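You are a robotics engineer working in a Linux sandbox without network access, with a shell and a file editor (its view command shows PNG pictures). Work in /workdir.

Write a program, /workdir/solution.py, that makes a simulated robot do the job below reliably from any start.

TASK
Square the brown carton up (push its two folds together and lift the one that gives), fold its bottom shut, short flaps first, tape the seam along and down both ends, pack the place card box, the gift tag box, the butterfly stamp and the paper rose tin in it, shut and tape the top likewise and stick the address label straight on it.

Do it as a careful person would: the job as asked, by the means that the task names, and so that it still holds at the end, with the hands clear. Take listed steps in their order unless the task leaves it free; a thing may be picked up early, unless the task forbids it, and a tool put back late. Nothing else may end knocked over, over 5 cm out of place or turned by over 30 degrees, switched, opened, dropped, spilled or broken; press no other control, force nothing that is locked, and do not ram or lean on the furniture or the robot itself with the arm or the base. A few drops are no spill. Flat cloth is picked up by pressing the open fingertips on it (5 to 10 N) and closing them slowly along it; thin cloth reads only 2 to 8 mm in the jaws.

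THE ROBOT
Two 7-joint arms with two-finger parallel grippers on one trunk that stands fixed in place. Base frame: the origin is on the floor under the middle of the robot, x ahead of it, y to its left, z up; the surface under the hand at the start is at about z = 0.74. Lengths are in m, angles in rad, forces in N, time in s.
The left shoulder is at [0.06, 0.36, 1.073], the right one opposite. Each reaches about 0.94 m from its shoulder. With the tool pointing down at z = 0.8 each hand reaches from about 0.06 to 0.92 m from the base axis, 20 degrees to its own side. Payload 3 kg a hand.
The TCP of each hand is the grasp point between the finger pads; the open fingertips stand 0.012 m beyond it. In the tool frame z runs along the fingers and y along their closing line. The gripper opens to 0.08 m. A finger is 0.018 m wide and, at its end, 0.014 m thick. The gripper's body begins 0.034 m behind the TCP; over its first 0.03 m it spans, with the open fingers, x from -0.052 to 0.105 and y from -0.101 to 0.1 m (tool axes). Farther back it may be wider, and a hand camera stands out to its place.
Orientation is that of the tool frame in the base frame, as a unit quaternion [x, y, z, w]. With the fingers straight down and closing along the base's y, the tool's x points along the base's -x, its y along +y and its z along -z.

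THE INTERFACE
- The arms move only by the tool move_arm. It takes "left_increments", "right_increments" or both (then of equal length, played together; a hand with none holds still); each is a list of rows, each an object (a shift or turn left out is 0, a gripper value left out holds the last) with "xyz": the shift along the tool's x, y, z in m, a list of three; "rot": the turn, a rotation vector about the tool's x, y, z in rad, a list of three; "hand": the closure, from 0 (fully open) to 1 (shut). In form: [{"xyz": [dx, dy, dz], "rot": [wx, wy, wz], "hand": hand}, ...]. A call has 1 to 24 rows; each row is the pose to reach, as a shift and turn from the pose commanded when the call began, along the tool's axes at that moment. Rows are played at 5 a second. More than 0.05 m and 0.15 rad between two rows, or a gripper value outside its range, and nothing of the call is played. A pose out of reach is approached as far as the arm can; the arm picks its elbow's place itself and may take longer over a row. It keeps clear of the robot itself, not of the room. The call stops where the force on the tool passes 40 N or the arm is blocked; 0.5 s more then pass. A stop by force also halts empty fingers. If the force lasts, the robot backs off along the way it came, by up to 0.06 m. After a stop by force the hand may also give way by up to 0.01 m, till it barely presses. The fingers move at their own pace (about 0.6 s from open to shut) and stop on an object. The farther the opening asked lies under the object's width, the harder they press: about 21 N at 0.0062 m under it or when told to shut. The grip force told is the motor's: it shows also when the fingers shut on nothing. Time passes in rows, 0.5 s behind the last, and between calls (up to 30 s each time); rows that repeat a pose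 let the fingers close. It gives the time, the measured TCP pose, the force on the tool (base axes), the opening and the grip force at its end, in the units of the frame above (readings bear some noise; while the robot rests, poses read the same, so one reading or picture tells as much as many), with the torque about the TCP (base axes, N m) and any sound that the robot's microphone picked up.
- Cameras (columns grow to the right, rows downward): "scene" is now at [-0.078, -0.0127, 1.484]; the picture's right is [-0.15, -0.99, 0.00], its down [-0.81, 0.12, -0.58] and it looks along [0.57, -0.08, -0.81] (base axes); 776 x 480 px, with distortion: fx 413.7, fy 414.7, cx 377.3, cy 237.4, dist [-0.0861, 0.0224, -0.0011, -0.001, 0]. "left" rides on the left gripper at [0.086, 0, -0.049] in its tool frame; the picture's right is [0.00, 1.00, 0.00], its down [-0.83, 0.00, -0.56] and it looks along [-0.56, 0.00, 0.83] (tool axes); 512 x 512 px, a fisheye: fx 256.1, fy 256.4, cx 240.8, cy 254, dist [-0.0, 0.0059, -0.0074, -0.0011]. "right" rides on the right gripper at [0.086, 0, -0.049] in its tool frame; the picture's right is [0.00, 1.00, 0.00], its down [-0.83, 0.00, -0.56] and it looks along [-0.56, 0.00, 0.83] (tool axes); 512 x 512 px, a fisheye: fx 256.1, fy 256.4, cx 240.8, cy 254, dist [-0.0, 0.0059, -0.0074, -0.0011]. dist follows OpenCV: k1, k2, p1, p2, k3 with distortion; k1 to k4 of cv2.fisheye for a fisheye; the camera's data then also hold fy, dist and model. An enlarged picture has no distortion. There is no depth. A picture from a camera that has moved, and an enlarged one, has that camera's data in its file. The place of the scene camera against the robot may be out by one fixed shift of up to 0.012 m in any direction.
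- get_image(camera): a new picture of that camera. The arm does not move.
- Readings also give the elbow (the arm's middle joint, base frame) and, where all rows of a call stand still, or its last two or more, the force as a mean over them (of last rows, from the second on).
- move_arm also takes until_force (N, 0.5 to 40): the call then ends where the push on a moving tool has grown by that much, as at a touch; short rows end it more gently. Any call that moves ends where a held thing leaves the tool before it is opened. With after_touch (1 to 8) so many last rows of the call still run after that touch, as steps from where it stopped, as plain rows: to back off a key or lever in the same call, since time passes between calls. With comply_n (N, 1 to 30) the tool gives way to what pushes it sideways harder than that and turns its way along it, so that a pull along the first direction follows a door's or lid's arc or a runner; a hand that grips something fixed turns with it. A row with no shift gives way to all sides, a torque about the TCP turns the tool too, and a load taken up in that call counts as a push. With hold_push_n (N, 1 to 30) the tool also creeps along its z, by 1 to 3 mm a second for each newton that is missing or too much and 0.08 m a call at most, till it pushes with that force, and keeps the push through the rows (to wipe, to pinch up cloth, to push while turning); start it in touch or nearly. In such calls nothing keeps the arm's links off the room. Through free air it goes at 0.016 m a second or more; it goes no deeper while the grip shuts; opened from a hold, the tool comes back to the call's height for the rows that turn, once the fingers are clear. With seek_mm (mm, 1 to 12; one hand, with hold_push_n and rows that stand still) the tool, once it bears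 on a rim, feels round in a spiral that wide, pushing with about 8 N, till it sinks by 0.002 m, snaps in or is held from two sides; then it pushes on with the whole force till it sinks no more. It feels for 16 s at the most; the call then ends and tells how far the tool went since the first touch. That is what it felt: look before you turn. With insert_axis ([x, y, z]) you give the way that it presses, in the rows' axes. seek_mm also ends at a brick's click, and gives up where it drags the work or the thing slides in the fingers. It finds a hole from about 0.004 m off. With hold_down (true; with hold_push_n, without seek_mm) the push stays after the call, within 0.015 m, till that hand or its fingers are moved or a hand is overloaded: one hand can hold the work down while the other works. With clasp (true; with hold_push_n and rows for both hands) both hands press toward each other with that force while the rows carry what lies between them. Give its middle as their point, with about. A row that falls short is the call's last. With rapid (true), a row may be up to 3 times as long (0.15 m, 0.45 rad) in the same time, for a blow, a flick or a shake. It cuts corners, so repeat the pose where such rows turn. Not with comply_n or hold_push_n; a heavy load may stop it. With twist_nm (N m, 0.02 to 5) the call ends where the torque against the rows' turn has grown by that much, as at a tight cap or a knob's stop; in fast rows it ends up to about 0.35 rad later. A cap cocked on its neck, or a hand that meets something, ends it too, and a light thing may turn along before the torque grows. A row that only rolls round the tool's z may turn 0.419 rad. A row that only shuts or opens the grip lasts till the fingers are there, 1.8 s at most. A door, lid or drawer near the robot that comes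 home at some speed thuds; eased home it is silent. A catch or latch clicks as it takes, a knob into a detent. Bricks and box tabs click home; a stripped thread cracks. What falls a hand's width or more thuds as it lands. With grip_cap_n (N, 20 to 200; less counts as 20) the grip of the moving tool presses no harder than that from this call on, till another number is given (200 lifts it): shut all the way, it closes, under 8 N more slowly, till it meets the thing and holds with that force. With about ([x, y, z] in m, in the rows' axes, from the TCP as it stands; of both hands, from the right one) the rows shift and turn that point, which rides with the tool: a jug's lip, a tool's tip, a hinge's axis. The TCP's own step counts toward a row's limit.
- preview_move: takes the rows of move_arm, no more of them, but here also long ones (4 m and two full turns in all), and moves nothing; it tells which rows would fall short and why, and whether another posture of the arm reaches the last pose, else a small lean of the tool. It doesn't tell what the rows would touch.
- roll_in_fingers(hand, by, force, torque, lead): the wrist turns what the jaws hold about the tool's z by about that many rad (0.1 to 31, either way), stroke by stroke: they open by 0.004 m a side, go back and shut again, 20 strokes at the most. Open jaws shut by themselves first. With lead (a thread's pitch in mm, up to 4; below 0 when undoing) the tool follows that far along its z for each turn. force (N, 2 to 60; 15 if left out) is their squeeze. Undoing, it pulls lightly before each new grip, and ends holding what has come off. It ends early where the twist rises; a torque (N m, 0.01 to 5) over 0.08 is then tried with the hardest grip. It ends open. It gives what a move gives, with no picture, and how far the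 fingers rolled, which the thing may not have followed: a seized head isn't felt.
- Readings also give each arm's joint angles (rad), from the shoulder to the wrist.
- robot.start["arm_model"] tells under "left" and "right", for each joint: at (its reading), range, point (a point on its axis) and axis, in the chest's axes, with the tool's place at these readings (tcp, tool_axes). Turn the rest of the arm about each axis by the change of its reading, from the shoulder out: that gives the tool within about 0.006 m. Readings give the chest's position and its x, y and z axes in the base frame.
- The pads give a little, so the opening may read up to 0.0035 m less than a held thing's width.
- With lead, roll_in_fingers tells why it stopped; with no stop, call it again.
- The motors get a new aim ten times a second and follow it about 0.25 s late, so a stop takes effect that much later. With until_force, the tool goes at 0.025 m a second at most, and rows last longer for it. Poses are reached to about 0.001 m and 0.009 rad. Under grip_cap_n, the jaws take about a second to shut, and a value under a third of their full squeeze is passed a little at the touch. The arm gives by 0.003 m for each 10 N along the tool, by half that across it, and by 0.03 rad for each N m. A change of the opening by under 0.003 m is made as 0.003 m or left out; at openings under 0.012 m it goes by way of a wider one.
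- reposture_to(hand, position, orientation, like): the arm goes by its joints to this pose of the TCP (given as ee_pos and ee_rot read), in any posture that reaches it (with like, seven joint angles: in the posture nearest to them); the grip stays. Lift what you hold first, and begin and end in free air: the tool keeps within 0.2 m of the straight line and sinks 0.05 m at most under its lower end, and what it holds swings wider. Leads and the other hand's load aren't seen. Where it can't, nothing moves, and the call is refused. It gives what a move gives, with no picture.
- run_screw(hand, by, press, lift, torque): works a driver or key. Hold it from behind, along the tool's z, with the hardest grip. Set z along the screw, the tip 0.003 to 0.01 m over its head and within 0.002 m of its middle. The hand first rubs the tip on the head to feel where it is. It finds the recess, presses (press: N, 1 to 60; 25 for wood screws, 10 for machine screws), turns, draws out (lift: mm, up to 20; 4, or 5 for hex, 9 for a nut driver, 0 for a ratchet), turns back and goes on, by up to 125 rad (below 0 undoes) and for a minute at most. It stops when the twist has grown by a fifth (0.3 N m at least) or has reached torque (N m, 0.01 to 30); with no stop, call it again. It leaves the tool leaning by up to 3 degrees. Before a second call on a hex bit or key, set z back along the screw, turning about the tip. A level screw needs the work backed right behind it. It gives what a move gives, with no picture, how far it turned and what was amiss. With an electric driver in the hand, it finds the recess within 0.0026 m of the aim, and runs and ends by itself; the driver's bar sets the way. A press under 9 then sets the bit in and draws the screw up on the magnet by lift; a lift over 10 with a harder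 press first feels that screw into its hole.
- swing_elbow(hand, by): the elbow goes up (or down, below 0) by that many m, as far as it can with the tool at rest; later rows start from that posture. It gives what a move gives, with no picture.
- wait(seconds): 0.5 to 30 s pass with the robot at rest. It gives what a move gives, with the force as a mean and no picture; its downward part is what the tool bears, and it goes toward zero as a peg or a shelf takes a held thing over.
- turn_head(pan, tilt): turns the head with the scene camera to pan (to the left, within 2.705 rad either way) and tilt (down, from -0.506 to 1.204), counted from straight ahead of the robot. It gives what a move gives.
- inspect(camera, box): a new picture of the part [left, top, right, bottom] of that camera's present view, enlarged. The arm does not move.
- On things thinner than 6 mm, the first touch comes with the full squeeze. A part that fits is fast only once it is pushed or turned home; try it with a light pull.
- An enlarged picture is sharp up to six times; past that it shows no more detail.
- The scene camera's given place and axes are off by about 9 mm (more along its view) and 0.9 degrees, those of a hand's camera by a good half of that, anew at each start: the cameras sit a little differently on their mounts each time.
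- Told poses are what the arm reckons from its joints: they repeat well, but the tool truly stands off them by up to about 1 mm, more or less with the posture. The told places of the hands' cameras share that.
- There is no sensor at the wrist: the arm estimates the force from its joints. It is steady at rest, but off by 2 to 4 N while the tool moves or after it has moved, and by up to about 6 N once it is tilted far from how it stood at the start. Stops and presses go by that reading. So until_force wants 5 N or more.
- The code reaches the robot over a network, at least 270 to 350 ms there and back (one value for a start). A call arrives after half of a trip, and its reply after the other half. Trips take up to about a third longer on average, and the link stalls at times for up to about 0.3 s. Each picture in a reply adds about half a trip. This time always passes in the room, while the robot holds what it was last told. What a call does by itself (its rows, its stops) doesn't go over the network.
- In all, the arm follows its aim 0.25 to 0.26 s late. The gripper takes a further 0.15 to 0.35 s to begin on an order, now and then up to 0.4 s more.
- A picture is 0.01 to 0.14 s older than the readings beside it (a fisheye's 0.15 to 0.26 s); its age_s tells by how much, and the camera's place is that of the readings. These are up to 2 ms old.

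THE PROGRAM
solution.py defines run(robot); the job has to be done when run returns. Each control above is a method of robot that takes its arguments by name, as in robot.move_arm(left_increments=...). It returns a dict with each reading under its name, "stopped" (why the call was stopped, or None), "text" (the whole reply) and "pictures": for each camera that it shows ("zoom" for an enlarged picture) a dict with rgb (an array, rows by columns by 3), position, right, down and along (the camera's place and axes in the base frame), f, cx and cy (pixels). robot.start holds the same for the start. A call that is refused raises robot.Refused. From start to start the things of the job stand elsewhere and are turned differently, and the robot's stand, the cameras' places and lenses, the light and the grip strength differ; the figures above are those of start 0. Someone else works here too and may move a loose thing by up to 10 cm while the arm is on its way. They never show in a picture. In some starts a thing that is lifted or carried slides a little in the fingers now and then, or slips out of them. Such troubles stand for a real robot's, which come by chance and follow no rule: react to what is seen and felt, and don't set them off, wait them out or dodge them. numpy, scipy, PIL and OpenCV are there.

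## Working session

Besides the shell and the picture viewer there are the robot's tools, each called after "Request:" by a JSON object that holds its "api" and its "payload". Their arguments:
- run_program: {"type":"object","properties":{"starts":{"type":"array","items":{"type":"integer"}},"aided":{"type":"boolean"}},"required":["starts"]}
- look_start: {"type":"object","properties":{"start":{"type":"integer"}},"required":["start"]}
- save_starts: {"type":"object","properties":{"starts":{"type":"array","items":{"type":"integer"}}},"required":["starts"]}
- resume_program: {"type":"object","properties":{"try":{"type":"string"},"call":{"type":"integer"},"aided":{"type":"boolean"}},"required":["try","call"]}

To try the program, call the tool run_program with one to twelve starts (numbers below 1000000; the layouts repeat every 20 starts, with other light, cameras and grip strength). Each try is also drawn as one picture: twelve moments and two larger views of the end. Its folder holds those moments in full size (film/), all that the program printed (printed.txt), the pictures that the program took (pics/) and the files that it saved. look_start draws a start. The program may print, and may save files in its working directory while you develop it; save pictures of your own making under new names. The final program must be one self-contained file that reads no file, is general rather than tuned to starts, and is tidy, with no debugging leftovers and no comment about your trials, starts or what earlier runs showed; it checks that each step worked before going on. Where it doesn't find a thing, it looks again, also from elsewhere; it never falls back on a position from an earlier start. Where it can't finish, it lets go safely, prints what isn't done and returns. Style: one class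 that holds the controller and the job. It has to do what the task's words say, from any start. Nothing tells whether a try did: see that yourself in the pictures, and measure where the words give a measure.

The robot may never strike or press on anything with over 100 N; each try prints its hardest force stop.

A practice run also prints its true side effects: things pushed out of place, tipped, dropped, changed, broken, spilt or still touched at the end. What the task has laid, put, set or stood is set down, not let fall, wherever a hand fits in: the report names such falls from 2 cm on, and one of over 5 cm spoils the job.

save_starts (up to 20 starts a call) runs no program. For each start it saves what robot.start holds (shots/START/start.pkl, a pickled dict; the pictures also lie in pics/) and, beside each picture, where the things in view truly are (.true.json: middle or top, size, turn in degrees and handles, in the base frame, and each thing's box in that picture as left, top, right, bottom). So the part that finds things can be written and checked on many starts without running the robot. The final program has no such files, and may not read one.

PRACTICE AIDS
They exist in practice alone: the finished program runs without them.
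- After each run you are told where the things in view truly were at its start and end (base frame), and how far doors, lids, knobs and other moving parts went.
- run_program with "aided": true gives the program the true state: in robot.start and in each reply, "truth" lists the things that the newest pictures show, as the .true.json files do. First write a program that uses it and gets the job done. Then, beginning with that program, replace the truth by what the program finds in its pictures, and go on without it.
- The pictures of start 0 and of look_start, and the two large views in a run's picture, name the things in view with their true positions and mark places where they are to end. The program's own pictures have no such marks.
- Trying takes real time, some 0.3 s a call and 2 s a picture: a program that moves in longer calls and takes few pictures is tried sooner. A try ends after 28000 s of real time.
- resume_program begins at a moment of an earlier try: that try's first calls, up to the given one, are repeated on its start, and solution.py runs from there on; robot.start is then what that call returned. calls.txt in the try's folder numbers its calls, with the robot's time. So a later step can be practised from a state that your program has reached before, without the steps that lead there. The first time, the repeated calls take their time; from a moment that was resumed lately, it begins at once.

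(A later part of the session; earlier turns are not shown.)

Request:
{"api": "run_program", "payload": {"starts": [419], "aided": true}}

```text
start 419: the program ran to its end; ended at 149 s after 81 calls; force stops 0; side effects: none; picture: runs/170_start419/film.png
truly, at the start (base frame, m): brown carton middle [0.356, 0.149, 0.742], turned -85.0 degrees; place card box middle [0.442, 0.388, 0.762], turned 100.0 degrees; brown carton inside top [0.312, 0.146, 0.818], turned -85.0 degrees; gift tag box middle [0.423, 0.48, 0.76], turned 100.0 degrees; butterfly stamp middle [0.572, 0.41, 0.759], turned 105.0 degrees; paper rose tin middle [0.556, 0.502, 0.762], turned 100.0 degrees; address label middle [0.469, -0.418, 0.815], turned -94.0 degrees; order board middle [0.495, 0.445, 0.743], turned 100.0 degrees; brown carton back wall middle [0.369, 0.0, 0.751], turned to 178.0 degrees (shut 90.0, open 0.0); brown carton back top flap middle [0.457, 0.008, 0.751], turned to 0.0 degrees (shut 90.0, open 0.0); brown carton left top flap middle [0.438, 0.192, 0.748], turned to 0.0 degrees (shut 90.0, open 0.0); brown carton front top flap middle [0.445, 0.157, 0.742], turned to 0.0 degrees (shut 90.0, open 0.0); brown carton left wall middle [0.353, 0.184, 0.748], turned to 2.0 degrees (shut 90.0, open 0.0); brown carton back bottom flap middle [0.28, -0.007, 0.751], turned to 0.0 degrees (shut 90.0, open 0.0); brown carton front bottom flap middle [0.268, 0.142, 0.742], turned to 0.0 degrees (shut 90.0, open 0.0); brown carton left bottom flap middle [0.268, 0.177, 0.748], turned to 0.0 degrees (shut 90.0, open 0.0)
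truly, at the end (base frame, m): brown carton middle [0.356, 0.149, 0.742], turned -85.0 degrees; place card box middle [0.442, 0.388, 0.762], turned 100.0 degrees; brown carton inside top [0.312, 0.146, 0.818], turned -85.0 degrees; gift tag box middle [0.423, 0.48, 0.76], turned 100.0 degrees; butterfly stamp middle [0.572, 0.41, 0.759], turned 105.0 degrees; paper rose tin middle [0.556, 0.502, 0.762], turned 100.0 degrees; address label middle [0.469, -0.418, 0.815], turned -94.0 degrees; label feeder middle [0.495, -0.42, 0.777], turned -94.0 degrees; order board middle [0.495, 0.445, 0.743], turned 100.0 degrees; red parcel tape gun middle [0.401, -0.23, 0.769], turned -1.0 degrees; brown carton left top flap middle [0.438, 0.192, 0.748], turned to 0.0 degrees (shut 90.0, open 0.0); carton leaflet middle [0.722, 0.074, 0.873], turned -83.0 degrees; tea towel middle [0.695, -0.685, 0.756], its own corners [[0.67, -0.613, 0.741], [0.567, -0.709, 0.741], [0.812, -0.739, 0.744], [0.743, -0.57, 0.742]], 28% lying open; brown carton front top flap middle [0.445, 0.157, 0.742], turned to 0.0 degrees (shut 90.0, open 0.0)
truly, parts that move: brown carton back wall turns from 90 (shut) to 0 (open) degrees: 178 at the start, 178 to 178 on the way, 178 at the end; brown carton back top flap turns from 90 (shut) to 0 (open) degrees: 0 at the start, 0 to 0 on the way, 0 at the end; brown carton left top flap turns from 90 (shut) to 0 (open) degrees: 0 at the start, 0 to 0 on the way, 0 at the end; brown carton front top flap turns from 90 (shut) to 0 (open) degrees: 0 at the start, 0 to 0 on the way, 0 at the end; brown carton left wall turns from 90 (shut) to 0 (open) degrees: 2 at the start, 2 to 2 on the way, 2 at the end; brown carton back bottom flap turns from 90 (shut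) to 0 (open) degrees: 0 at the start, 0 to 0 on the way, 0 at the end; brown carton front bottom flap turns from 90 (shut) to 0 (open) degrees: 0 at the start, 0 to 0 on the way, 0 at the end; brown carton left bottom flap turns from 90 (shut) to 0 (open) degrees: 0 at the start, 0 to 0 on the way, 0 at the end
start [ 0.31  -0.248  0.74  -0.   ] [('label feeder', [0.495, -0.42, 0.777], -94.0), ('red parcel tape gun', [0.402, -0.231, 0.769], 0.0)]
beside feeder [ 0.452 -0.344  0.74  28.573] [('label feeder', [0.495, -0.42, 0.777], -94.0), ('red parcel tape gun', [0.526, -0.284, 0.769], 27.0)]
room [-0.00044223]
True
end [ 0.31  -0.248  0.74  -0.   ] [('label feeder', [0.495, -0.42, 0.777], -94.0), ('red parcel tape gun', [0.401, -0.23, 0.769], -1.0)]
[ 3.10165365e-01 -2.48179117e-01  7.40000000e-01 -4.16333634e-17]
```

```bash
cd /workdir; cp dev/final_k.py solution.py; diff dev/final_j.py solution.py
```

```text
1375c1375
<     def grippable(self, name, grasp, opening, carton):
---
>     def grippable(self, name, grasp, opening, carton, least=-0.001):
1381c1381
<         if room[way.argmin()] > -0.001:
---
>         if room[way.argmin()] > least:
1433,1434c1433,1437
<         """Slides the gun over the table to the place that choose gives, unless it is there."""
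<         for _ in range(6):
---
>         """Slides the gun over the table to the place that choose gives, unless it is there.
> 
>         If the hand keeps failing to get at the handle, the gun is first dragged clear of its neighbours."""
>         carton = 'carton' if 'carton' in self.places else 'flat carton'
>         for attempt in range(6):
1438c1441,1443
<             if self.grasp_gun(step, [placed(goal, step)]):
---
>             if attempt in (2, 4) and not self.grippable('gun', step, 2 * HANDLE, carton, least=0.005):
>                 self.gun_left = self.places['gun']
>             elif self.grasp_gun(step, [placed(goal, step)]):
1907c1912,1913
<                 ('tape the top', *self.taping(UPRIGHT), self.tidy_gun),
---
>                 ('tape the top', *self.taping(UPRIGHT)),
>                 ('put the gun back', self.tidy_gun),
1960,1962c1966,1970
<         steps = self.steps()
<         while steps and all(self.attempt(action) for action in steps[0][1:]):
<             steps.pop(0)
---
>         undone = []
>         for step, *actions in self.steps():
>             may_go_on = undone in ([], ['put the gun back'])
>             if not (may_go_on and all(self.attempt(action) for action in actions)):
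>                 undone.append(step)
1965c1973
<         print('Not done: ' + ', '.join(step[0] for step in steps) + '.' if steps else 'The job is done.')
---
>         print('Not done: ' + ', '.join(undone) + '.' if undone else 'The job is done.')
```

```bash
cd /workdir; cmp solution.py dev/final_k.py && echo same; rm -rf dev/src_k; cp -r src dev/src_k
```

```text
same
```

Request:
{"api": "run_program", "payload": {"starts": [430,431,432,433,434,435,436,437,438,439]}}

```text
start 430: the program ran to its end; ended at 1235 s after 550 calls; force stops 0; side effects: none; picture: runs/171_start430/film.png
truly, at the start (base frame, m): brown carton middle [0.439, 0.207, 0.742], turned -79.0 degrees; place card box middle [0.639, 0.53, 0.762], turned -140.0 degrees; brown carton inside top [0.395, 0.198, 0.818], turned -79.0 degrees; gift tag box middle [0.569, 0.467, 0.76], turned -140.0 degrees; butterfly stamp middle [0.554, 0.631, 0.759], turned -135.0 degrees; paper rose tin middle [0.482, 0.57, 0.762], turned -140.0 degrees; address label middle [0.406, -0.306, 0.815], turned -82.0 degrees; carton leaflet middle [0.705, 0.156, 0.873], turned -89.0 degrees; brown carton back top flap middle [0.555, 0.077, 0.751], turned to -0.0 degrees (shut 90.0, open 0.0); brown carton back wall middle [0.468, 0.06, 0.751], turned to 178.0 degrees (shut 90.0, open 0.0); red parcel tape gun middle [0.414, -0.124, 0.769], turned -12.0 degrees; order board middle [0.563, 0.547, 0.743], turned -140.0 degrees; brown carton back bottom flap middle [0.381, 0.042, 0.751], turned to 0.0 degrees (shut 90.0, open 0.0); brown carton front top flap middle [0.526, 0.224, 0.742], turned to 0.0 degrees (shut 90.0, open 0.0); brown carton left wall middle [0.432, 0.241, 0.748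], turned to 2.0 degrees (shut 90.0, open 0.0); brown carton left top flap middle [0.515, 0.258, 0.748], turned to 0.0 degrees (shut 90.0, open 0.0)
truly, at the end (base frame, m): brown carton middle [0.506, 0.215, 0.792], turned -108.0 degrees; address label middle [0.464, 0.22, 0.845], turned 162.0 degrees; brown carton left top flap middle [0.456, 0.306, 0.839], turned to 90.0 degrees (shut 90.0, open 0.0); brown carton front top flap middle [0.47, 0.227, 0.843], turned to 90.3 degrees (shut 90.0, open 0.0); brown carton left wall middle [0.467, 0.343, 0.792], turned to 87.6 degrees (shut 90.0, open 0.0); brown carton back top flap middle [0.395, 0.245, 0.843], turned to 90.1 degrees (shut 90.0, open 0.0); label feeder middle [0.432, -0.302, 0.777], turned -82.0 degrees; carton leaflet middle [0.705, 0.156, 0.873], turned -89.0 degrees; order board middle [0.563, 0.547, 0.743], turned -140.0 degrees; tea towel middle [0.695, -0.586, 0.756], its own corners [[0.67, -0.513, 0.741], [0.567, -0.609, 0.741], [0.812, -0.639, 0.744], [0.743, -0.471, 0.742]], 28% lying open; brown carton right top flap middle [0.408, 0.167, 0.839], turned to 90.5 degrees (shut 90.0, open 0.0); brown carton back wall middle [0.358, 0.257, 0.792], turned to 92.4 degrees (shut 90.0, open 0.0); red parcel tape gun middle [0.413, -0.128, 0.769], turned -12.0 degrees; brown carton right wall middle [0.397, 0.13, 0.792], turned to 87.6 degrees (shut 90.0, open 0.0)
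truly, parts that move: brown carton back top flap turns from 90 (shut) to 0 (open) degrees: -0 at the start, -87.5 to 90.3 on the way, 90.1 at the end; brown carton back wall turns from 90 (shut) to 0 (open) degrees: 178 at the start, 45.6 to 178 on the way, 92.4 at the end; brown carton back bottom flap turns from 90 (shut) to 0 (open) degrees: 0 at the start, 0 to 90.3 on the way, 90 at the end; brown carton front top flap turns from 90 (shut) to 0 (open) degrees: 0 at the start, -85.9 to 90.3 on the way, 90.3 at the end; brown carton left wall turns from 90 (shut) to 0 (open) degrees: 2 at the start, 2 to 134.4 on the way, 87.6 at the end; brown carton left top flap turns from 90 (shut) to 0 (open) degrees: 0 at the start, 0 to 166.3 on the way, 90 at the end; brown carton left bottom flap turns from 90 (shut) to 0 (open) degrees: 0 at the start, 0 to 170.3 on the way, 89.7 at the end; brown carton right bottom flap turns from 90 (shut) to 0 (open) degrees: -0 at the start, -0 to 166.3 on the way, 89.7 at the end
The job is done.

start 431: the program ran to its end; ended at 1252 s after 566 calls; force stops 0; side effects: none; picture: runs/171_start431/film.png
truly, at the start (base frame, m): brown carton middle [0.634, 0.079, 0.742], turned -90.0 degrees; place card box middle [0.631, 0.295, 0.762], turned 123.0 degrees; brown carton inside top [0.589, 0.079, 0.818], turned -90.0 degrees; gift tag box middle [0.578, 0.372, 0.76], turned 123.0 degrees; butterfly stamp middle [0.742, 0.366, 0.759], turned 128.0 degrees; paper rose tin middle [0.691, 0.445, 0.762], turned 123.0 degrees; address label middle [0.632, -0.492, 0.815], turned -112.0 degrees; brown carton back top flap middle [0.721, -0.072, 0.751], turned to 0.0 degrees (shut 90.0, open 0.0);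 brown carton back wall middle [0.632, -0.071, 0.751], turned to 178.0 degrees (shut 90.0, open 0.0); brown carton back bottom flap middle [0.544, -0.07, 0.751], turned to 0.0 degrees (shut 90.0, open 0.0); red parcel tape gun middle [0.626, -0.315, 0.769], turned -7.0 degrees; brown carton front top flap middle [0.722, 0.078, 0.742], turned to 0.0 degrees (shut 90.0, open 0.0); carton leaflet middle [0.947, 0.001, 0.873], turned -90.0 degrees; brown carton left top flap middle [0.719, 0.113, 0.748], turned to 0.0 degrees (shut 90.0, open 0.0); brown carton left wall middle [0.634, 0.114, 0.748], turned to 2.0 degrees (shut 90.0, open 0.0); brown carton front bottom flap middle [0.545, 0.079, 0.742], turned to 0.0 degrees (shut 90.0, open 0.0)
truly, at the end (base frame, m): brown carton middle [0.652, 0.042, 0.792], turned -107.0 degrees; address label middle [0.613, 0.048, 0.845], turned -16.0 degrees; red parcel tape gun middle [0.613, -0.317, 0.769], turned -14.0 degrees; label feeder middle [0.656, -0.501, 0.777], turned -112.0 degrees; order board middle [0.658, 0.368, 0.743], turned 123.0 degrees; brown carton left top flap middle [0.6, 0.131, 0.839], turned to 90.0 degrees (shut 90.0, open 0.0); brown carton left wall middle [0.609, 0.169, 0.792], turned to 87.5 degrees (shut 90.0, open 0.0); brown carton back top flap middle [0.54, 0.069, 0.843], turned to 90.1 degrees (shut 90.0, open 0.0); brown carton front top flap middle [0.615, 0.053, 0.843], turned to 90.3 degrees (shut 90.0, open 0.0); brown carton back wall middle [0.503, 0.08, 0.793], turned to 92.5 degrees (shut 90.0, open 0.0)
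truly, parts that move: brown carton back top flap turns from 90 (shut) to 0 (open) degrees: 0 at the start, -86.7 to 90.3 on the way, 90.1 at the end; brown carton back wall turns from 90 (shut) to 0 (open) degrees: 178 at the start, 46.3 to 178 on the way, 92.5 at the end; brown carton back bottom flap turns from 90 (shut) to 0 (open) degrees: 0 at the start, 0 to 90.3 on the way, 89.9 at the end; brown carton front top flap turns from 90 (shut) to 0 (open) degrees: 0 at the start, -86.1 to 90.3 on the way, 90.3 at the end; brown carton left top flap turns from 90 (shut) to 0 (open) degrees: 0 at the start, 0 to 166.1 on the way, 90 at the end; brown carton left wall turns from 90 (shut) to 0 (open) degrees: 2 at the start, 2 to 133.7 on the way, 87.5 at the end; brown carton front bottom flap turns from 90 (shut) to 0 (open) degrees: 0 at the start, 0 to 90.3 on the way, 89.9 at the end; brown carton left bottom flap turns from 90 (shut) to 0 (open) degrees: 0 at the start, 0 to 166.7 on the way, 89.7 at the end
The job is done.

start 432: the program ran to its end; ended at 1393 s after 627 calls; force stops 0; side effects: none; picture: runs/171_start432/film.png
truly, at the start (base frame, m): brown carton middle [0.487, 0.25, 0.742], turned -83.0 degrees; place card box middle [0.551, 0.504, 0.762], turned 99.0 degrees; brown carton inside top [0.443, 0.245, 0.818], turned -83.0 degrees; gift tag box middle [0.534, 0.597, 0.76], turned 99.0 degrees; butterfly stamp middle [0.681, 0.524, 0.759], turned 104.0 degrees; paper rose tin middle [0.667, 0.617, 0.762], turned 99.0 degrees; address label middle [0.476, -0.317, 0.815], turned -105.0 degrees; brown carton back wall middle [0.505, 0.101, 0.751], turned to 178.0 degrees (shut 90.0, open 0.0); brown carton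 back bottom flap middle [0.416, 0.091, 0.751], turned to 0.0 degrees (shut 90.0, open 0.0); brown carton back top flap middle [0.593, 0.111, 0.751], turned to 0.0 degrees (shut 90.0, open 0.0); red parcel tape gun middle [0.477, -0.132, 0.769], turned 10.0 degrees; brown carton front bottom flap middle [0.399, 0.24, 0.742], turned to 0.0 degrees (shut 90.0, open 0.0); brown carton left wall middle [0.483, 0.285, 0.748], turned to 2.0 degrees (shut 90.0, open 0.0); order board middle [0.605, 0.56, 0.743], turned 99.0 degrees; carton leaflet middle [0.776, 0.078, 0.873], turned -95.0 degrees; brown carton left bottom flap middle [0.399, 0.275, 0.748], turned to 0.0 degrees (shut 90.0, open 0.0)
truly, at the end (base frame, m): brown carton middle [0.598, 0.163, 0.792], turned -110.0 degrees; address label middle [0.56, 0.168, 0.845], turned 160.0 degrees; brown carton left top flap middle [0.551, 0.255, 0.839], turned to 90.0 degrees (shut 90.0, open 0.0); brown carton left wall middle [0.562, 0.291, 0.792], turned to 87.5 degrees (shut 90.0, open 0.0); label feeder middle [0.501, -0.323, 0.777], turned -105.0 degrees; brown carton front top flap middle [0.562, 0.176, 0.843], turned to 90.3 degrees (shut 90.0, open 0.0); brown carton back top flap middle [0.487, 0.196, 0.843], turned to 90.1 degrees (shut 90.0, open 0.0); order board middle [0.605, 0.56, 0.743], turned 99.0 degrees; brown carton back wall middle [0.451, 0.209, 0.792], turned to 92.5 degrees (shut 90.0, open 0.0); brown carton right top flap middle [0.499, 0.117, 0.839], turned to 90.9 degrees (shut 90.0, open 0.0); tea towel middle [0.745, -0.586, 0.756], its own corners [[0.72, -0.513, 0.741], [0.617, -0.609, 0.741], [0.862, -0.639, 0.744], [0.793, -0.471, 0.742]], 28% lying open; brown carton right wall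 middle [0.487, 0.08, 0.792], turned to 87.5 degrees (shut 90.0, open 0.0); carton leaflet middle [0.776, 0.078, 0.873], turned -95.0 degrees; red parcel tape gun middle [0.459, -0.113, 0.769], turned 13.0 degrees
truly, parts that move: brown carton back wall turns from 90 (shut) to 0 (open) degrees: 178 at the start, 45.9 to 178 on the way, 92.5 at the end; brown carton back bottom flap turns from 90 (shut) to 0 (open) degrees: 0 at the start, 0 to 90.3 on the way, 90 at the end; brown carton back top flap turns from 90 (shut) to 0 (open) degrees: 0 at the start, -87 to 90.3 on the way, 90.1 at the end; brown carton front bottom flap turns from 90 (shut) to 0 (open) degrees: 0 at the start, 0 to 90.3 on the way, 90 at the end; brown carton left wall turns from 90 (shut) to 0 (open) degrees: 2 at the start, 2 to 134.1 on the way, 87.5 at the end; brown carton left bottom flap turns from 90 (shut) to 0 (open) degrees: 0 at the start, 0 to 167.1 on the way, 89.7 at the end; brown carton left top flap turns from 90 (shut) to 0 (open) degrees: 0 at the start, 0 to 165.8 on the way, 90 at the end; brown carton front top flap turns from 90 (shut) to 0 (open) degrees: 0 at the start, -86.8 to 90.3 on the way, 90.3 at the end
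Trouble: the place card box slipped out of the left hand.
Trouble: the place card box slipped out of the left hand.
Trouble: the paper rose tin slipped out of the left hand.
The job is done.

start 433: the program ran to its end; ended at 1253 s after 567 calls; force stops 0; side effects: none; picture: runs/171_start433/film.png
truly, at the start (base frame, m): brown carton middle [0.416, 0.106, 0.742], turned -80.0 degrees; place card box middle [0.405, 0.375, 0.762], turned 122.0 degrees; brown carton inside top [0.372, 0.098, 0.818], turned -80.0 degrees; gift tag box middle [0.353, 0.454, 0.76], turned 122.0 degrees; butterfly stamp middle [0.517, 0.445, 0.759], turned 127.0 degrees; paper rose tin middle [0.468, 0.525, 0.762], turned 122.0 degrees; address label middle [0.459, -0.399, 0.815], turned -115.0 degrees; carton leaflet middle [0.748, 0.004, 0.873], turned -98.0 degrees; order board middle [0.433, 0.448, 0.743], turned 122.0 degrees; brown carton back top flap middle [0.531, -0.025, 0.751], turned to 0.0 degrees (shut 90.0, open 0.0); brown carton back wall middle [0.443, -0.041, 0.751], turned to 178.0 degrees (shut 90.0, open 0.0); brown carton front top flap middle [0.503, 0.122, 0.742], turned to 0.0 degrees (shut 90.0, open 0.0); brown carton left top flap middle [0.493, 0.156, 0.748], turned to 0.0 degrees (shut 90.0, open 0.0); red parcel tape gun middle [0.443, -0.21, 0.769], turned -6.0 degrees; brown carton back bottom flap middle [0.356, -0.057, 0.751], turned to 0.0 degrees (shut 90.0, open 0.0); brown carton left wall middle [0.41, 0.141, 0.748], turned to 2.0 degrees (shut 90.0, open 0.0)
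truly, at the end (base frame, m): brown carton middle [0.561, 0.094, 0.792], turned -108.0 degrees; address label middle [0.528, 0.107, 0.845], turned -18.0 degrees; label feeder middle [0.483, -0.41, 0.777], turned -115.0 degrees; brown carton left top flap middle [0.512, 0.185, 0.839], turned to 90.0 degrees (shut 90.0, open 0.0); brown carton left wall middle [0.523, 0.222, 0.792], turned to 87.5 degrees (shut 90.0, open 0.0); order board middle [0.433, 0.448, 0.743], turned 122.0 degrees; red parcel tape gun middle [0.443, -0.216, 0.769], turned -10.0 degrees; brown carton front top flap middle [0.525, 0.107, 0.843], turned to 90.3 degrees (shut 90.0, open 0.0); brown carton back top flap middle [0.45, 0.125, 0.843], turned to 90.1 degrees (shut 90.0, open 0.0); brown carton back wall middle [0.414, 0.137, 0.793], turned to 92.5 degrees (shut 90.0, open 0.0); tea towel middle [0.695, -0.685, 0.756], its own corners [[0.67, -0.613, 0.741], [0.567, -0.709, 0.741], [0.812, -0.739, 0.744], [0.743, -0.57, 0.742]], 28% lying open
truly, parts that move: brown carton back top flap turns from 90 (shut) to 0 (open) degrees: 0 at the start, -86.5 to 90.3 on the way, 90.1 at the end; brown carton back wall turns from 90 (shut) to 0 (open) degrees: 178 at the start, 45.2 to 178 on the way, 92.5 at the end; brown carton front top flap turns from 90 (shut) to 0 (open) degrees: 0 at the start, -86.7 to 90.3 on the way, 90.3 at the end; brown carton left top flap turns from 90 (shut) to 0 (open) degrees: 0 at the start, 0 to 164.6 on the way, 90 at the end; brown carton back bottom flap turns from 90 (shut) to 0 (open) degrees: 0 at the start, 0 to 90.3 on the way, 89.9 at the end; brown carton left wall turns from 90 (shut) to 0 (open) degrees: 2 at the start, 2 to 134.8 on the way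, 87.5 at the end; brown carton right bottom flap turns from 90 (shut) to 0 (open) degrees: -0 at the start, -0 to 170.6 on the way, 89.7 at the end; brown carton right top flap turns from 90 (shut) to 0 (open) degrees: -0 at the start, -0 to 171 on the way, 90.7 at the end
The job is done.

start 434: the program ran to its end; ended at 1233 s after 556 calls; force stops 0; side effects: none; picture: runs/171_start434/film.png
truly, at the start (base frame, m): brown carton middle [0.415, 0.064, 0.742], turned -66.0 degrees; place card box middle [0.416, 0.33, 0.762], turned 81.0 degrees; brown carton inside top [0.374, 0.046, 0.818], turned -66.0 degrees; gift tag box middle [0.427, 0.423, 0.76], turned 81.0 degrees; butterfly stamp middle [0.546, 0.309, 0.759], turned 86.0 degrees; paper rose tin middle [0.561, 0.402, 0.762], turned 81.0 degrees; address label middle [0.499, -0.448, 0.815], turned -82.0 degrees; brown carton back top flap middle [0.556, -0.038, 0.751], turned to 0.0 degrees (shut 90.0, open 0.0); brown carton back wall middle [0.475, -0.074, 0.751], turned to 178.0 degrees (shut 90.0, open 0.0); brown carton back bottom flap middle [0.393, -0.109, 0.751], turned to 0.0 degrees (shut 90.0, open 0.0); order board middle [0.484, 0.366, 0.743], turned 81.0 degrees; brown carton front top flap middle [0.496, 0.099, 0.742], turned to 0.0 degrees (shut 90.0, open 0.0); red parcel tape gun middle [0.486, -0.28, 0.769], turned 6.0 degrees; carton leaflet middle [0.768, 0.046, 0.873], turned -98.0 degrees; brown carton left top flap middle [0.479, 0.13, 0.748], turned to 0.0 degrees (shut 90.0, open 0.0); brown carton left wall middle [0.401, 0.096, 0.748], turned to 2.0 degrees (shut 90.0, open 0.0)
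truly, at the end (base frame, m): brown carton middle [0.589, 0.059, 0.792], turned -108.0 degrees; address label middle [0.549, 0.07, 0.845], turned -18.0 degrees; label feeder middle [0.524, -0.444, 0.777], turned -82.0 degrees; brown carton left top flap middle [0.539, 0.149, 0.839], turned to 89.9 degrees (shut 90.0, open 0.0); red parcel tape gun middle [0.512, -0.253, 0.769], turned 7.0 degrees; order board middle [0.484, 0.366, 0.743], turned 81.0 degrees; brown carton left wall middle [0.549, 0.186, 0.792], turned to 87.5 degrees (shut 90.0, open 0.0); brown carton front top flap middle [0.553, 0.071, 0.843], turned to 90.3 degrees (shut 90.0, open 0.0); brown carton back top flap middle [0.477, 0.089, 0.843], turned to 90.1 degrees (shut 90.0, open 0.0); brown carton back wall middle [0.441, 0.1, 0.792], turned to 92.5 degrees (shut 90.0, open 0.0)
truly, parts that move: brown carton back top flap turns from 90 (shut) to 0 (open) degrees: 0 at the start, -84.7 to 90.3 on the way, 90.1 at the end; brown carton back wall turns from 90 (shut) to 0 (open) degrees: 178 at the start, 45.9 to 178 on the way, 92.5 at the end; brown carton back bottom flap turns from 90 (shut) to 0 (open) degrees: 0 at the start, 0 to 90.3 on the way, 90 at the end; brown carton front top flap turns from 90 (shut) to 0 (open) degrees: 0 at the start, -87.3 to 90.3 on the way, 90.3 at the end; brown carton left top flap turns from 90 (shut) to 0 (open) degrees: 0 at the start, 0 to 167.6 on the way, 89.9 at the end; brown carton left wall turns from 90 (shut) to 0 (open) degrees: 2 at the start, 2 to 134.1 on the way, 87.5 at the end; brown carton front bottom flap turns from 90 (shut) to 0 (open) degrees: 0 at the start, 0 to 90.3 on the way, 90 at the end; brown carton right bottom flap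 turns from 90 (shut) to 0 (open) degrees: -0 at the start, -0 to 168.3 on the way, 89.7 at the end
The job is done.

start 435: the program ran to its end; ended at 1217 s after 549 calls; force stops 0; side effects: none; picture: runs/171_start435/film.png
truly, at the start (base frame, m): brown carton middle [0.49, 0.012, 0.742], turned -77.0 degrees; place card box middle [0.546, 0.298, 0.762], turned 94.0 degrees; brown carton inside top [0.447, 0.001, 0.818], turned -77.0 degrees; gift tag box middle [0.537, 0.391, 0.76], turned 94.0 degrees; butterfly stamp middle [0.677, 0.306, 0.759], turned 99.0 degrees; paper rose tin middle [0.672, 0.4, 0.762], turned 94.0 degrees; address label middle [0.538, -0.516, 0.815], turned -81.0 degrees; brown carton back wall middle [0.525, -0.134, 0.751], turned to 178.0 degrees (shut 90.0, open 0.0); brown carton back top flap middle [0.611, -0.114, 0.751], turned to -0.0 degrees (shut 90.0, open 0.0); brown carton back bottom flap middle [0.438, -0.155, 0.751], turned to 0.0 degrees (shut 90.0, open 0.0); carton leaflet middle [0.76, -0.045, 0.873], turned -87.0 degrees; brown carton left wall middle [0.482, 0.046, 0.748], turned to 2.0 degrees (shut 90.0, open 0.0); brown carton front top flap middle [0.577, 0.032, 0.742], turned to 0.0 degrees (shut 90.0, open 0.0); brown carton front bottom flap middle [0.404, -0.009, 0.742], turned to 0.0 degrees (shut 90.0, open 0.0); brown carton left top flap middle [0.565, 0.065, 0.748], turned to 0.0 degrees (shut 90.0, open 0.0); brown carton left bottom flap middle [0.4, 0.026, 0.748], turned to 0.0 degrees (shut 90.0, open 0.0)
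truly, at the end (base frame, m): brown carton middle [0.563, 0.039, 0.792], turned -107.0 degrees; address label middle [0.526, 0.051, 0.845], turned -18.0 degrees; red parcel tape gun middle [0.558, -0.336, 0.769], turned -3.0 degrees; label feeder middle [0.563, -0.513, 0.777], turned -81.0 degrees; order board middle [0.605, 0.348, 0.743], turned 94.0 degrees; brown carton left top flap middle [0.512, 0.13, 0.839], turned to 90.0 degrees (shut 90.0, open 0.0); brown carton left wall middle [0.522, 0.167, 0.792], turned to 88.6 degrees (shut 90.0, open 0.0); brown carton front top flap middle [0.527, 0.05, 0.843], turned to 90.3 degrees (shut 90.0, open 0.0); brown carton back top flap middle [0.452, 0.069, 0.843], turned to 90.1 degrees (shut 90.0, open 0.0)
truly, parts that move: brown carton back wall turns from 90 (shut) to 0 (open) degrees: 178 at the start, 45.6 to 178 on the way, 91.4 at the end; brown carton back top flap turns from 90 (shut) to 0 (open) degrees: -0 at the start, -86.8 to 90.4 on the way, 90.1 at the end; brown carton back bottom flap turns from 90 (shut) to 0 (open) degrees: 0 at the start, 0 to 90.4 on the way, 90 at the end; brown carton left wall turns from 90 (shut) to 0 (open) degrees: 2 at the start, 2 to 134.4 on the way, 88.6 at the end; brown carton front top flap turns from 90 (shut) to 0 (open) degrees: 0 at the start, -86.9 to 90.4 on the way, 90.3 at the end; brown carton front bottom flap turns from 90 (shut) to 0 (open) degrees: 0 at the start, 0 to 90.4 on the way, 90 at the end; brown carton left top flap turns from 90 (shut) to 0 (open) degrees: 0 at the start, 0 to 162.5 on the way, 90 at the end; brown carton left bottom flap turns from 90 (shut) to 0 (open) degrees: 0 at the start, 0 to 171.9 on the way, 89.7 at the end
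The job is done.

start 436: the program ran to its end; ended at 390 s after 185 calls; force stops 0; side effects: oc gun on the floor; picture: runs/171_start436/film.png
truly, at the start (base frame, m): brown carton middle [0.51, 0.17, 0.742], turned -90.0 degrees; place card box middle [0.686, 0.567, 0.762], turned -45.0 degrees; brown carton inside top [0.465, 0.17, 0.818], turned -90.0 degrees; gift tag box middle [0.755, 0.503, 0.76], turned -45.0 degrees; butterfly stamp middle [0.593, 0.473, 0.759], turned -40.0 degrees; paper rose tin middle [0.66, 0.407, 0.762], turned -45.0 degrees; address label middle [0.544, -0.335, 0.815], turned -90.0 degrees; brown carton back wall middle [0.51, 0.02, 0.751], turned to 178.0 degrees (shut 90.0, open 0.0); brown carton back bottom flap middle [0.421, 0.02, 0.751], turned to 0.0 degrees (shut 90.0, open 0.0); brown carton back top flap middle [0.599, 0.02, 0.751], turned to 0.0 degrees (shut 90.0, open 0.0); brown carton front bottom flap middle [0.421, 0.17, 0.742], turned to 0.0 degrees (shut 90.0, open 0.0); brown carton left wall middle [0.51, 0.205, 0.748], turned to 2.0 degrees (shut 90.0, open 0.0); brown carton left bottom flap middle [0.425, 0.205, 0.748], turned to 0.0 degrees (shut 90.0, open 0.0); brown carton front top flap middle [0.599, 0.17, 0.742], turned to 0.0 degrees (shut 90.0, open 0.0); brown carton left top flap middle [0.595, 0.205, 0.748], turned to 0.0 degrees (shut 90.0, open 0.0); order board middle [0.676, 0.49, 0.743], turned -45.0 degrees
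truly, at the end (base frame, m): brown carton middle [0.446, 0.206, 0.866], turned -106.0 degrees; place card box middle [0.686, 0.567, 0.762], turned -45.0 degrees; gift tag box middle [0.755, 0.503, 0.76], turned -45.0 degrees; butterfly stamp middle [0.593, 0.473, 0.759], turned -40.0 degrees; paper rose tin middle [0.66, 0.407, 0.762], turned -45.0 degrees; address label middle [0.544, -0.335, 0.815], turned -90.0 degrees; brown carton left bottom flap middle [0.537, 0.254, 0.913], turned to 89.7 degrees (shut 90.0, open 0.0); brown carton back bottom flap middle [0.562, 0.166, 0.94], turned to 53.3 degrees (shut 90.0, open 0.0); brown carton front bottom flap middle [0.475, 0.198, 0.94], turned to 53.3 degrees (shut 90.0, open 0.0); label feeder middle [0.57, -0.335, 0.777], turned -90.0 degrees; brown carton back wall middle [0.592, 0.158, 0.866], turned to 92.6 degrees (shut 90.0, open 0.0); brown carton right bottom flap middle [0.5, 0.111, 0.913], turned to 89.8 degrees (shut 90.0, open 0.0); order board middle [0.676, 0.49, 0.743], turned -45.0 degrees; brown carton back top flap middle [0.591, 0.158, 0.778], turned to 1.0 degrees (shut 90.0, open 0.0); brown carton front top flap middle [0.446, 0.206, 0.778], turned to 0.5 degrees (shut 90.0, open 0.0); brown carton right wall middle [0.488, 0.075, 0.866], turned to 87.4 degrees (shut 90.0, open 0.0)
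truly, parts that move: brown carton back wall turns from 90 (shut) to 0 (open) degrees: 178 at the start, 46.4 to 178 on the way, 92.6 at the end; brown carton back bottom flap turns from 90 (shut) to 0 (open) degrees: 0 at the start, 0 to 90.3 on the way, 53.3 at the end; brown carton back top flap turns from 90 (shut) to 0 (open) degrees: 0 at the start, -0.1 to 1.2 on the way, 1 at the end; brown carton front bottom flap turns from 90 (shut) to 0 (open) degrees: 0 at the start, 0 to 90.3 on the way, 53.3 at the end; brown carton left wall turns from 90 (shut) to 0 (open) degrees: 2 at the start, 2 to 133.6 on the way, 87.4 at the end; brown carton left bottom flap turns from 90 (shut) to 0 (open) degrees: 0 at the start, 0 to 166.9 on the way, 89.7 at the end; brown carton front top flap turns from 90 (shut) to 0 (open) degrees: 0 at the start, -0.1 to 0.7 on the way, 0.5 at the end; brown carton left top flap turns from 90 (shut) to 0 (open) degrees: 0 at the start, 0 to 0 on the way, 0 at the end
Trouble: the gun slipped out of the right hand.
Trouble: the upturned gun is not to be seen.
Trouble: the upturned gun is not to be seen.
Not done: tape the bottom, turn the carton over, spread the top flaps, pack the place card box, pack the gift tag box, pack the butterfly stamp, pack the paper rose tin, fold the top shut, tape the top, put the gun back, stick the label on.

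start 437: the program ran to its end; ended at 1198 s after 538 calls; force stops 0; side effects: none; picture: runs/171_start437/film.png
truly, at the start (base frame, m): brown carton middle [0.529, 0.083, 0.742], turned -105.0 degrees; place card box middle [0.623, 0.389, 0.762], turned -81.0 degrees; brown carton inside top [0.486, 0.095, 0.818], turned -105.0 degrees; gift tag box middle [0.641, 0.297, 0.76], turned -81.0 degrees; butterfly stamp middle [0.493, 0.368, 0.759], turned -76.0 degrees; paper rose tin middle [0.508, 0.275, 0.762], turned -81.0 degrees; address label middle [0.572, -0.517, 0.815], turned -75.0 degrees; order board middle [0.57, 0.333, 0.743], turned -81.0 degrees; brown carton back wall middle [0.49, -0.062, 0.751], turned to 178.0 degrees (shut 90.0, open 0.0); brown carton back top flap middle [0.576, -0.085, 0.751], turned to 0.0 degrees (shut 90.0, open 0.0); brown carton back bottom flap middle [0.404, -0.039, 0.751], turned to 0.0 degrees (shut 90.0, open 0.0); brown carton front top flap middle [0.614, 0.06, 0.742], turned to 0.0 degrees (shut 90.0, open 0.0); brown carton left bottom flap middle [0.456, 0.139, 0.748], turned to 0.0 degrees (shut 90.0, open 0.0); brown carton left wall middle [0.538, 0.117, 0.748], turned to 2.0 degrees (shut 90.0, open 0.0); brown carton left top flap middle [0.62, 0.095, 0.748], turned to 0.0 degrees (shut 90.0, open 0.0); brown carton front bottom flap middle [0.443, 0.106, 0.742], turned to 0.0 degrees (shut 90.0, open 0.0)
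truly, at the end (base frame, m): brown carton middle [0.579, 0.041, 0.792], turned -108.0 degrees; address label middle [0.54, 0.052, 0.845], turned -19.0 degrees; label feeder middle [0.597, -0.511, 0.777], turned -75.0 degrees; red parcel tape gun middle [0.529, -0.311, 0.769], turned 1.0 degrees; order board middle [0.57, 0.333, 0.743], turned -81.0 degrees; brown carton left top flap middle [0.53, 0.131, 0.839], turned to 90.0 degrees (shut 90.0, open 0.0); brown carton left wall middle [0.54, 0.168, 0.792], turned to 87.5 degrees (shut 90.0, open 0.0); brown carton front top flap middle [0.543, 0.052, 0.843], turned to 90.3 degrees (shut 90.0, open 0.0); brown carton back top flap middle [0.468, 0.07, 0.843], turned to 90.1 degrees (shut 90.0, open 0.0)
truly, parts that move: brown carton back wall turns from 90 (shut) to 0 (open) degrees: 178 at the start, 46.2 to 178 on the way, 92.5 at the end; brown carton back top flap turns from 90 (shut) to 0 (open) degrees: 0 at the start, -87.1 to 90.3 on the way, 90.1 at the end; brown carton back bottom flap turns from 90 (shut) to 0 (open) degrees: 0 at the start, -1.5 to 90.3 on the way, 90 at the end; brown carton front top flap turns from 90 (shut) to 0 (open) degrees: 0 at the start, -88.2 to 90.3 on the way, 90.3 at the end; brown carton left bottom flap turns from 90 (shut) to 0 (open) degrees: 0 at the start, 0 to 163.5 on the way, 89.7 at the end; brown carton left wall turns from 90 (shut) to 0 (open) degrees: 2 at the start, 2 to 133.8 on the way, 87.5 at the end; brown carton left top flap turns from 90 (shut) to 0 (open) degrees: 0 at the start, 0 to 165.3 on the way, 90 at the end; brown carton front bottom flap turns from 90 (shut) to 0 (open) degrees: 0 at the start, -1 to 90.4 on the way, 90 at the end
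The job is done.

start 438: the program ran to its end; ended at 1255 s after 565 calls; force stops 0; side effects: none; picture: runs/171_start438/film.png
truly, at the start (base frame, m): brown carton middle [0.452, 0.01, 0.742], turned -79.0 degrees; place card box middle [0.463, 0.24, 0.762], turned 148.0 degrees; brown carton inside top [0.408, 0.001, 0.818], turned -79.0 degrees; gift tag box middle [0.381, 0.287, 0.76], turned 148.0 degrees; butterfly stamp middle [0.533, 0.352, 0.759], turned 153.0 degrees; paper rose tin middle [0.453, 0.402, 0.762], turned 148.0 degrees; address label middle [0.501, -0.527, 0.815], turned -70.0 degrees; brown carton back top flap middle [0.567, -0.12, 0.751], turned to 0.0 degrees (shut 90.0, open 0.0); brown carton back wall middle [0.48, -0.137, 0.751], turned to 178.0 degrees (shut 90.0, open 0.0); red parcel tape gun middle [0.487, -0.323, 0.769], turned 6.0 degrees; brown carton front top flap middle [0.539, 0.027, 0.742], turned to 0.0 degrees (shut 90.0, open 0.0); brown carton back bottom flap middle [0.393, -0.154, 0.751], turned to 0.0 degrees (shut 90.0, open 0.0); carton leaflet middle [0.767, 0.033, 0.873], turned -94.0 degrees; brown carton left top flap middle [0.528, 0.06, 0.748], turned to 0.0 degrees (shut 90.0, open 0.0); brown carton left wall middle [0.445, 0.044, 0.748], turned to 2.0 degrees (shut 90.0, open 0.0); order board middle [0.456, 0.318, 0.743], turned 148.0 degrees
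truly, at the end (base frame, m): brown carton middle [0.486, -0.011, 0.792], turned -108.0 degrees; address label middle [0.449, -0.001, 0.845], turned -18.0 degrees; label feeder middle [0.526, -0.518, 0.777], turned -70.0 degrees; red parcel tape gun middle [0.486, -0.317, 0.769], turned 10.0 degrees; order board middle [0.456, 0.318, 0.743], turned 148.0 degrees; brown carton left wall middle [0.447, 0.116, 0.792], turned to 87.5 degrees (shut 90.0, open 0.0); brown carton left top flap middle [0.436, 0.079, 0.839], turned to 90.0 degrees (shut 90.0, open 0.0)
truly, parts that move: brown carton back top flap turns from 90 (shut) to 0 (open) degrees: 0 at the start, -85.5 to 90.3 on the way, 90.1 at the end; brown carton back wall turns from 90 (shut) to 0 (open) degrees: 178 at the start, 45.3 to 178 on the way, 92.5 at the end; brown carton front top flap turns from 90 (shut) to 0 (open) degrees: 0 at the start, -87.1 to 90.3 on the way, 90.3 at the end; brown carton back bottom flap turns from 90 (shut) to 0 (open) degrees: 0 at the start, 0 to 90.3 on the way, 90 at the end; brown carton left top flap turns from 90 (shut) to 0 (open) degrees: 0 at the start, 0 to 165.7 on the way, 90 at the end; brown carton left wall turns from 90 (shut) to 0 (open) degrees: 2 at the start, 2 to 134.7 on the way, 87.5 at the end; brown carton right top flap turns from 90 (shut) to 0 (open) degrees: -0 at the start, -0 to 169.6 on the way, 90.1 at the end; brown carton right wall turns from 90 (shut) to 0 (open) degrees: 2 at the start, 2 to 134.7 on the way, 87.5 at the end
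The job is done.

start 439: the program ran to its end; ended at 1289 s after 568 calls; force stops 0; side effects: none; picture: runs/171_start439/film.png
truly, at the start (base frame, m): brown carton middle [0.356, 0.149, 0.742], turned -85.0 degrees; place card box middle [0.442, 0.388, 0.762], turned 100.0 degrees; brown carton inside top [0.312, 0.146, 0.818], turned -85.0 degrees; gift tag box middle [0.423, 0.48, 0.76], turned 100.0 degrees; butterfly stamp middle [0.572, 0.41, 0.759], turned 105.0 degrees; paper rose tin middle [0.556, 0.502, 0.762], turned 100.0 degrees; address label middle [0.468, -0.418, 0.815], turned -94.0 degrees; carton leaflet middle [0.722, 0.074, 0.873], turned -83.0 degrees; order board middle [0.495, 0.444, 0.743], turned 100.0 degrees; brown carton back top flap middle [0.457, 0.008, 0.751], turned to 0.0 degrees (shut 90.0, open 0.0); brown carton front top flap middle [0.445, 0.157, 0.742], turned to 0.0 degrees (shut 90.0, open 0.0); brown carton left top flap middle [0.438, 0.192, 0.748], turned to 0.0 degrees (shut 90.0, open 0.0); brown carton back wall middle [0.369, 0.0, 0.751], turned to 178.0 degrees (shut 90.0, open 0.0); red parcel tape gun middle [0.402, -0.231, 0.769], turned 0.0 degrees; brown carton left wall middle [0.353, 0.184, 0.748], turned to 2.0 degrees (shut 90.0, open 0.0); brown carton back bottom flap middle [0.28, -0.008, 0.751], turned to 0.0 degrees (shut 90.0, open 0.0)
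truly, at the end (base frame, m): brown carton middle [0.5, 0.118, 0.792], turned -108.0 degrees; address label middle [0.465, 0.133, 0.845], turned -18.0 degrees; label feeder middle [0.494, -0.42, 0.777], turned -94.0 degrees; brown carton left top flap middle [0.449, 0.209, 0.839], turned to 90.0 degrees (shut 90.0, open 0.0); brown carton left wall middle [0.459, 0.246, 0.792], turned to 88.0 degrees (shut 90.0, open 0.0); order board middle [0.495, 0.444, 0.743], turned 100.0 degrees; brown carton front top flap middle [0.463, 0.13, 0.843], turned to 90.3 degrees (shut 90.0, open 0.0); red parcel tape gun middle [0.405, -0.236, 0.769], turned -1.0 degrees; brown carton back top flap middle [0.388, 0.149, 0.843], turned to 90.1 degrees (shut 90.0, open 0.0); carton leaflet middle [0.722, 0.074, 0.873], turned -83.0 degrees; tea towel middle [0.695, -0.686, 0.756], its own corners [[0.67, -0.613, 0.741], [0.567, -0.709, 0.741], [0.812, -0.739, 0.744], [0.743, -0.571, 0.742]], 28% lying open; brown carton back wall middle [0.352, 0.16, 0.793], turned to 92.0 degrees (shut 90.0, open 0.0)
truly, parts that move: brown carton back top flap turns from 90 (shut) to 0 (open) degrees: 0 at the start, -88.7 to 90.4 on the way, 90.1 at the end; brown carton front top flap turns from 90 (shut) to 0 (open) degrees: 0 at the start, -85.2 to 90.4 on the way, 90.3 at the end; brown carton left top flap turns from 90 (shut) to 0 (open) degrees: 0 at the start, 0 to 161 on the way, 90 at the end; brown carton back wall turns from 90 (shut) to 0 (open) degrees: 178 at the start, 46 to 178 on the way, 92 at the end; brown carton left wall turns from 90 (shut) to 0 (open) degrees: 2 at the start, 2 to 134 on the way, 88 at the end; brown carton back bottom flap turns from 90 (shut) to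 0 (open) degrees: 0 at the start, 0 to 90.3 on the way, 89.9 at the end; brown carton right wall turns from 90 (shut) to 0 (open) degrees: 2 at the start, 2 to 134 on the way, 88 at the end; brown carton right top flap turns from 90 (shut) to 0 (open) degrees: -0 at the start, -0 to 172 on the way, 91.8 at the end
The job is done.
```

```bash
cd /workdir; cmp solution.py dev/final_k.py && echo same; cat tools/sheet.py; ls -d */ | head -30
```

```text
same
"""sheet.py RUN : per try, the four taped halves, the packed carton and the end."""
import sys,glob,json,numpy as np
from PIL import Image, ImageDraw
runs=sorted(glob.glob('/workdir/runs/%s_*'%sys.argv[1])); W,H=212,190
def tiles(d):
    taped=[]; zooms=sorted(glob.glob(d+'/pics/*_zoom.png'))
    for f in sorted(glob.glob(d+'/pics/*_right.json')):
        j=json.load(open(f)); j=j.get('camera',j); z=j['position'][2]
        if abs(j['right'][0])>0.9 and (abs(z-1.069)<0.006 or abs(z-0.995)<0.006): taped.append(f[:-4]+'png')
    num=lambda f:int(f.split('/')[-1][:3])
    good=[f for k,f in enumerate(taped) if k and num(f)-num(taped[k-1])>25 and (k+1==len(taped) or num(taped[k+1])-num(f)>25) and k%2==1] if len(taped)==8 else None
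    if good is None or len(good)!=4:
        good=[f for k,f in enumerate(taped) if k+1==len(taped) or sum(num(f)<num(z)<num(taped[k+1]) for z in zooms)>=5 and not any(num(f)<num(r)<num(taped[k+1]) for r in glob.glob(d+'/pics/*_right.png'))]
    out=[Image.open(f).convert('RGB').crop((70,40,420,354)) for f in good[:4]]
    lefts=[num(f) for f in glob.glob(d+'/pics/*_left.png') if num(f)<num(taped[-1])]
    after=[z for z in zooms if num(z)>max(lefts)]
    for f in (after[1],zooms[-1]):
        i=Image.open(f).convert('RGB'); w,h=i.size; out.append(i.crop((w*.27,h*.27,w*.73,h*.83)))
    return out
for part in range(0,len(runs),5):
    M=Image.new('RGB',(W*6,H*len(runs[part:part+5])))
    for r,d in enumerate(runs[part:part+5]):
        for c,i in enumerate(tiles(d)): M.paste(i.resize((W,H),Image.LANCZOS),(c*W,r*H))
        ImageDraw.Draw(M).text((3,r*H+3),d.split('start')[-1],fill=(255,0,255))
    M.save('/workdir/sheet%d.png'%(part//5))
__pycache__/
dev/
pics/
runs/
shots/
src/
start0/
tools/
```

```bash
cd /workdir; sed "s/runs=sorted(glob.glob('\/workdir\/runs\/%s_\*'%sys.argv\[1\]));/runs=[r for r in sorted(glob.glob('\/workdir\/runs\/%s_*'%sys.argv[1])) if '436' not in r];/" tools/sheet.py > tools/sheet_b.py; timeout 60 python3 tools/sheet_b.py 171; ls -la sheet*.png; ls -d runs/171_*; d=$(ls -d runs/171_*436*); ls $d $d/film; tail -25 $d/printed.txt
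```

```text
-rw-r--r-- 1 agent agent 1629231 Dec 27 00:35 sheet0.png
-rw-r--r-- 1 agent agent 1363553 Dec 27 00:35 sheet1.png
runs/171_start430
runs/171_start431
runs/171_start432
runs/171_start433
runs/171_start434
runs/171_start435
runs/171_start436
runs/171_start437
runs/171_start438
runs/171_start439
runs/171_start436:
calls.txt
film
film.png
pics
printed.txt
solution.py

runs/171_start436/film:
00_0s.png
01_20s.png
02_34s.png
03_53s.png
04_84s.png
05_109s.png
06_143s.png
07_181s.png
08_232s.png
09_276s.png
10_335s.png
11_390s.png
Trouble: the gun slipped out of the right hand.
Trouble: the upturned gun is not to be seen.
Trouble: the upturned gun is not to be seen.
Not done: tape the bottom, turn the carton over, spread the top flaps, pack the place card box, pack the gift tag box, pack the butterfly stamp, pack the paper rose tin, fold the top shut, tape the top, put the gun back, stick the label on.
```

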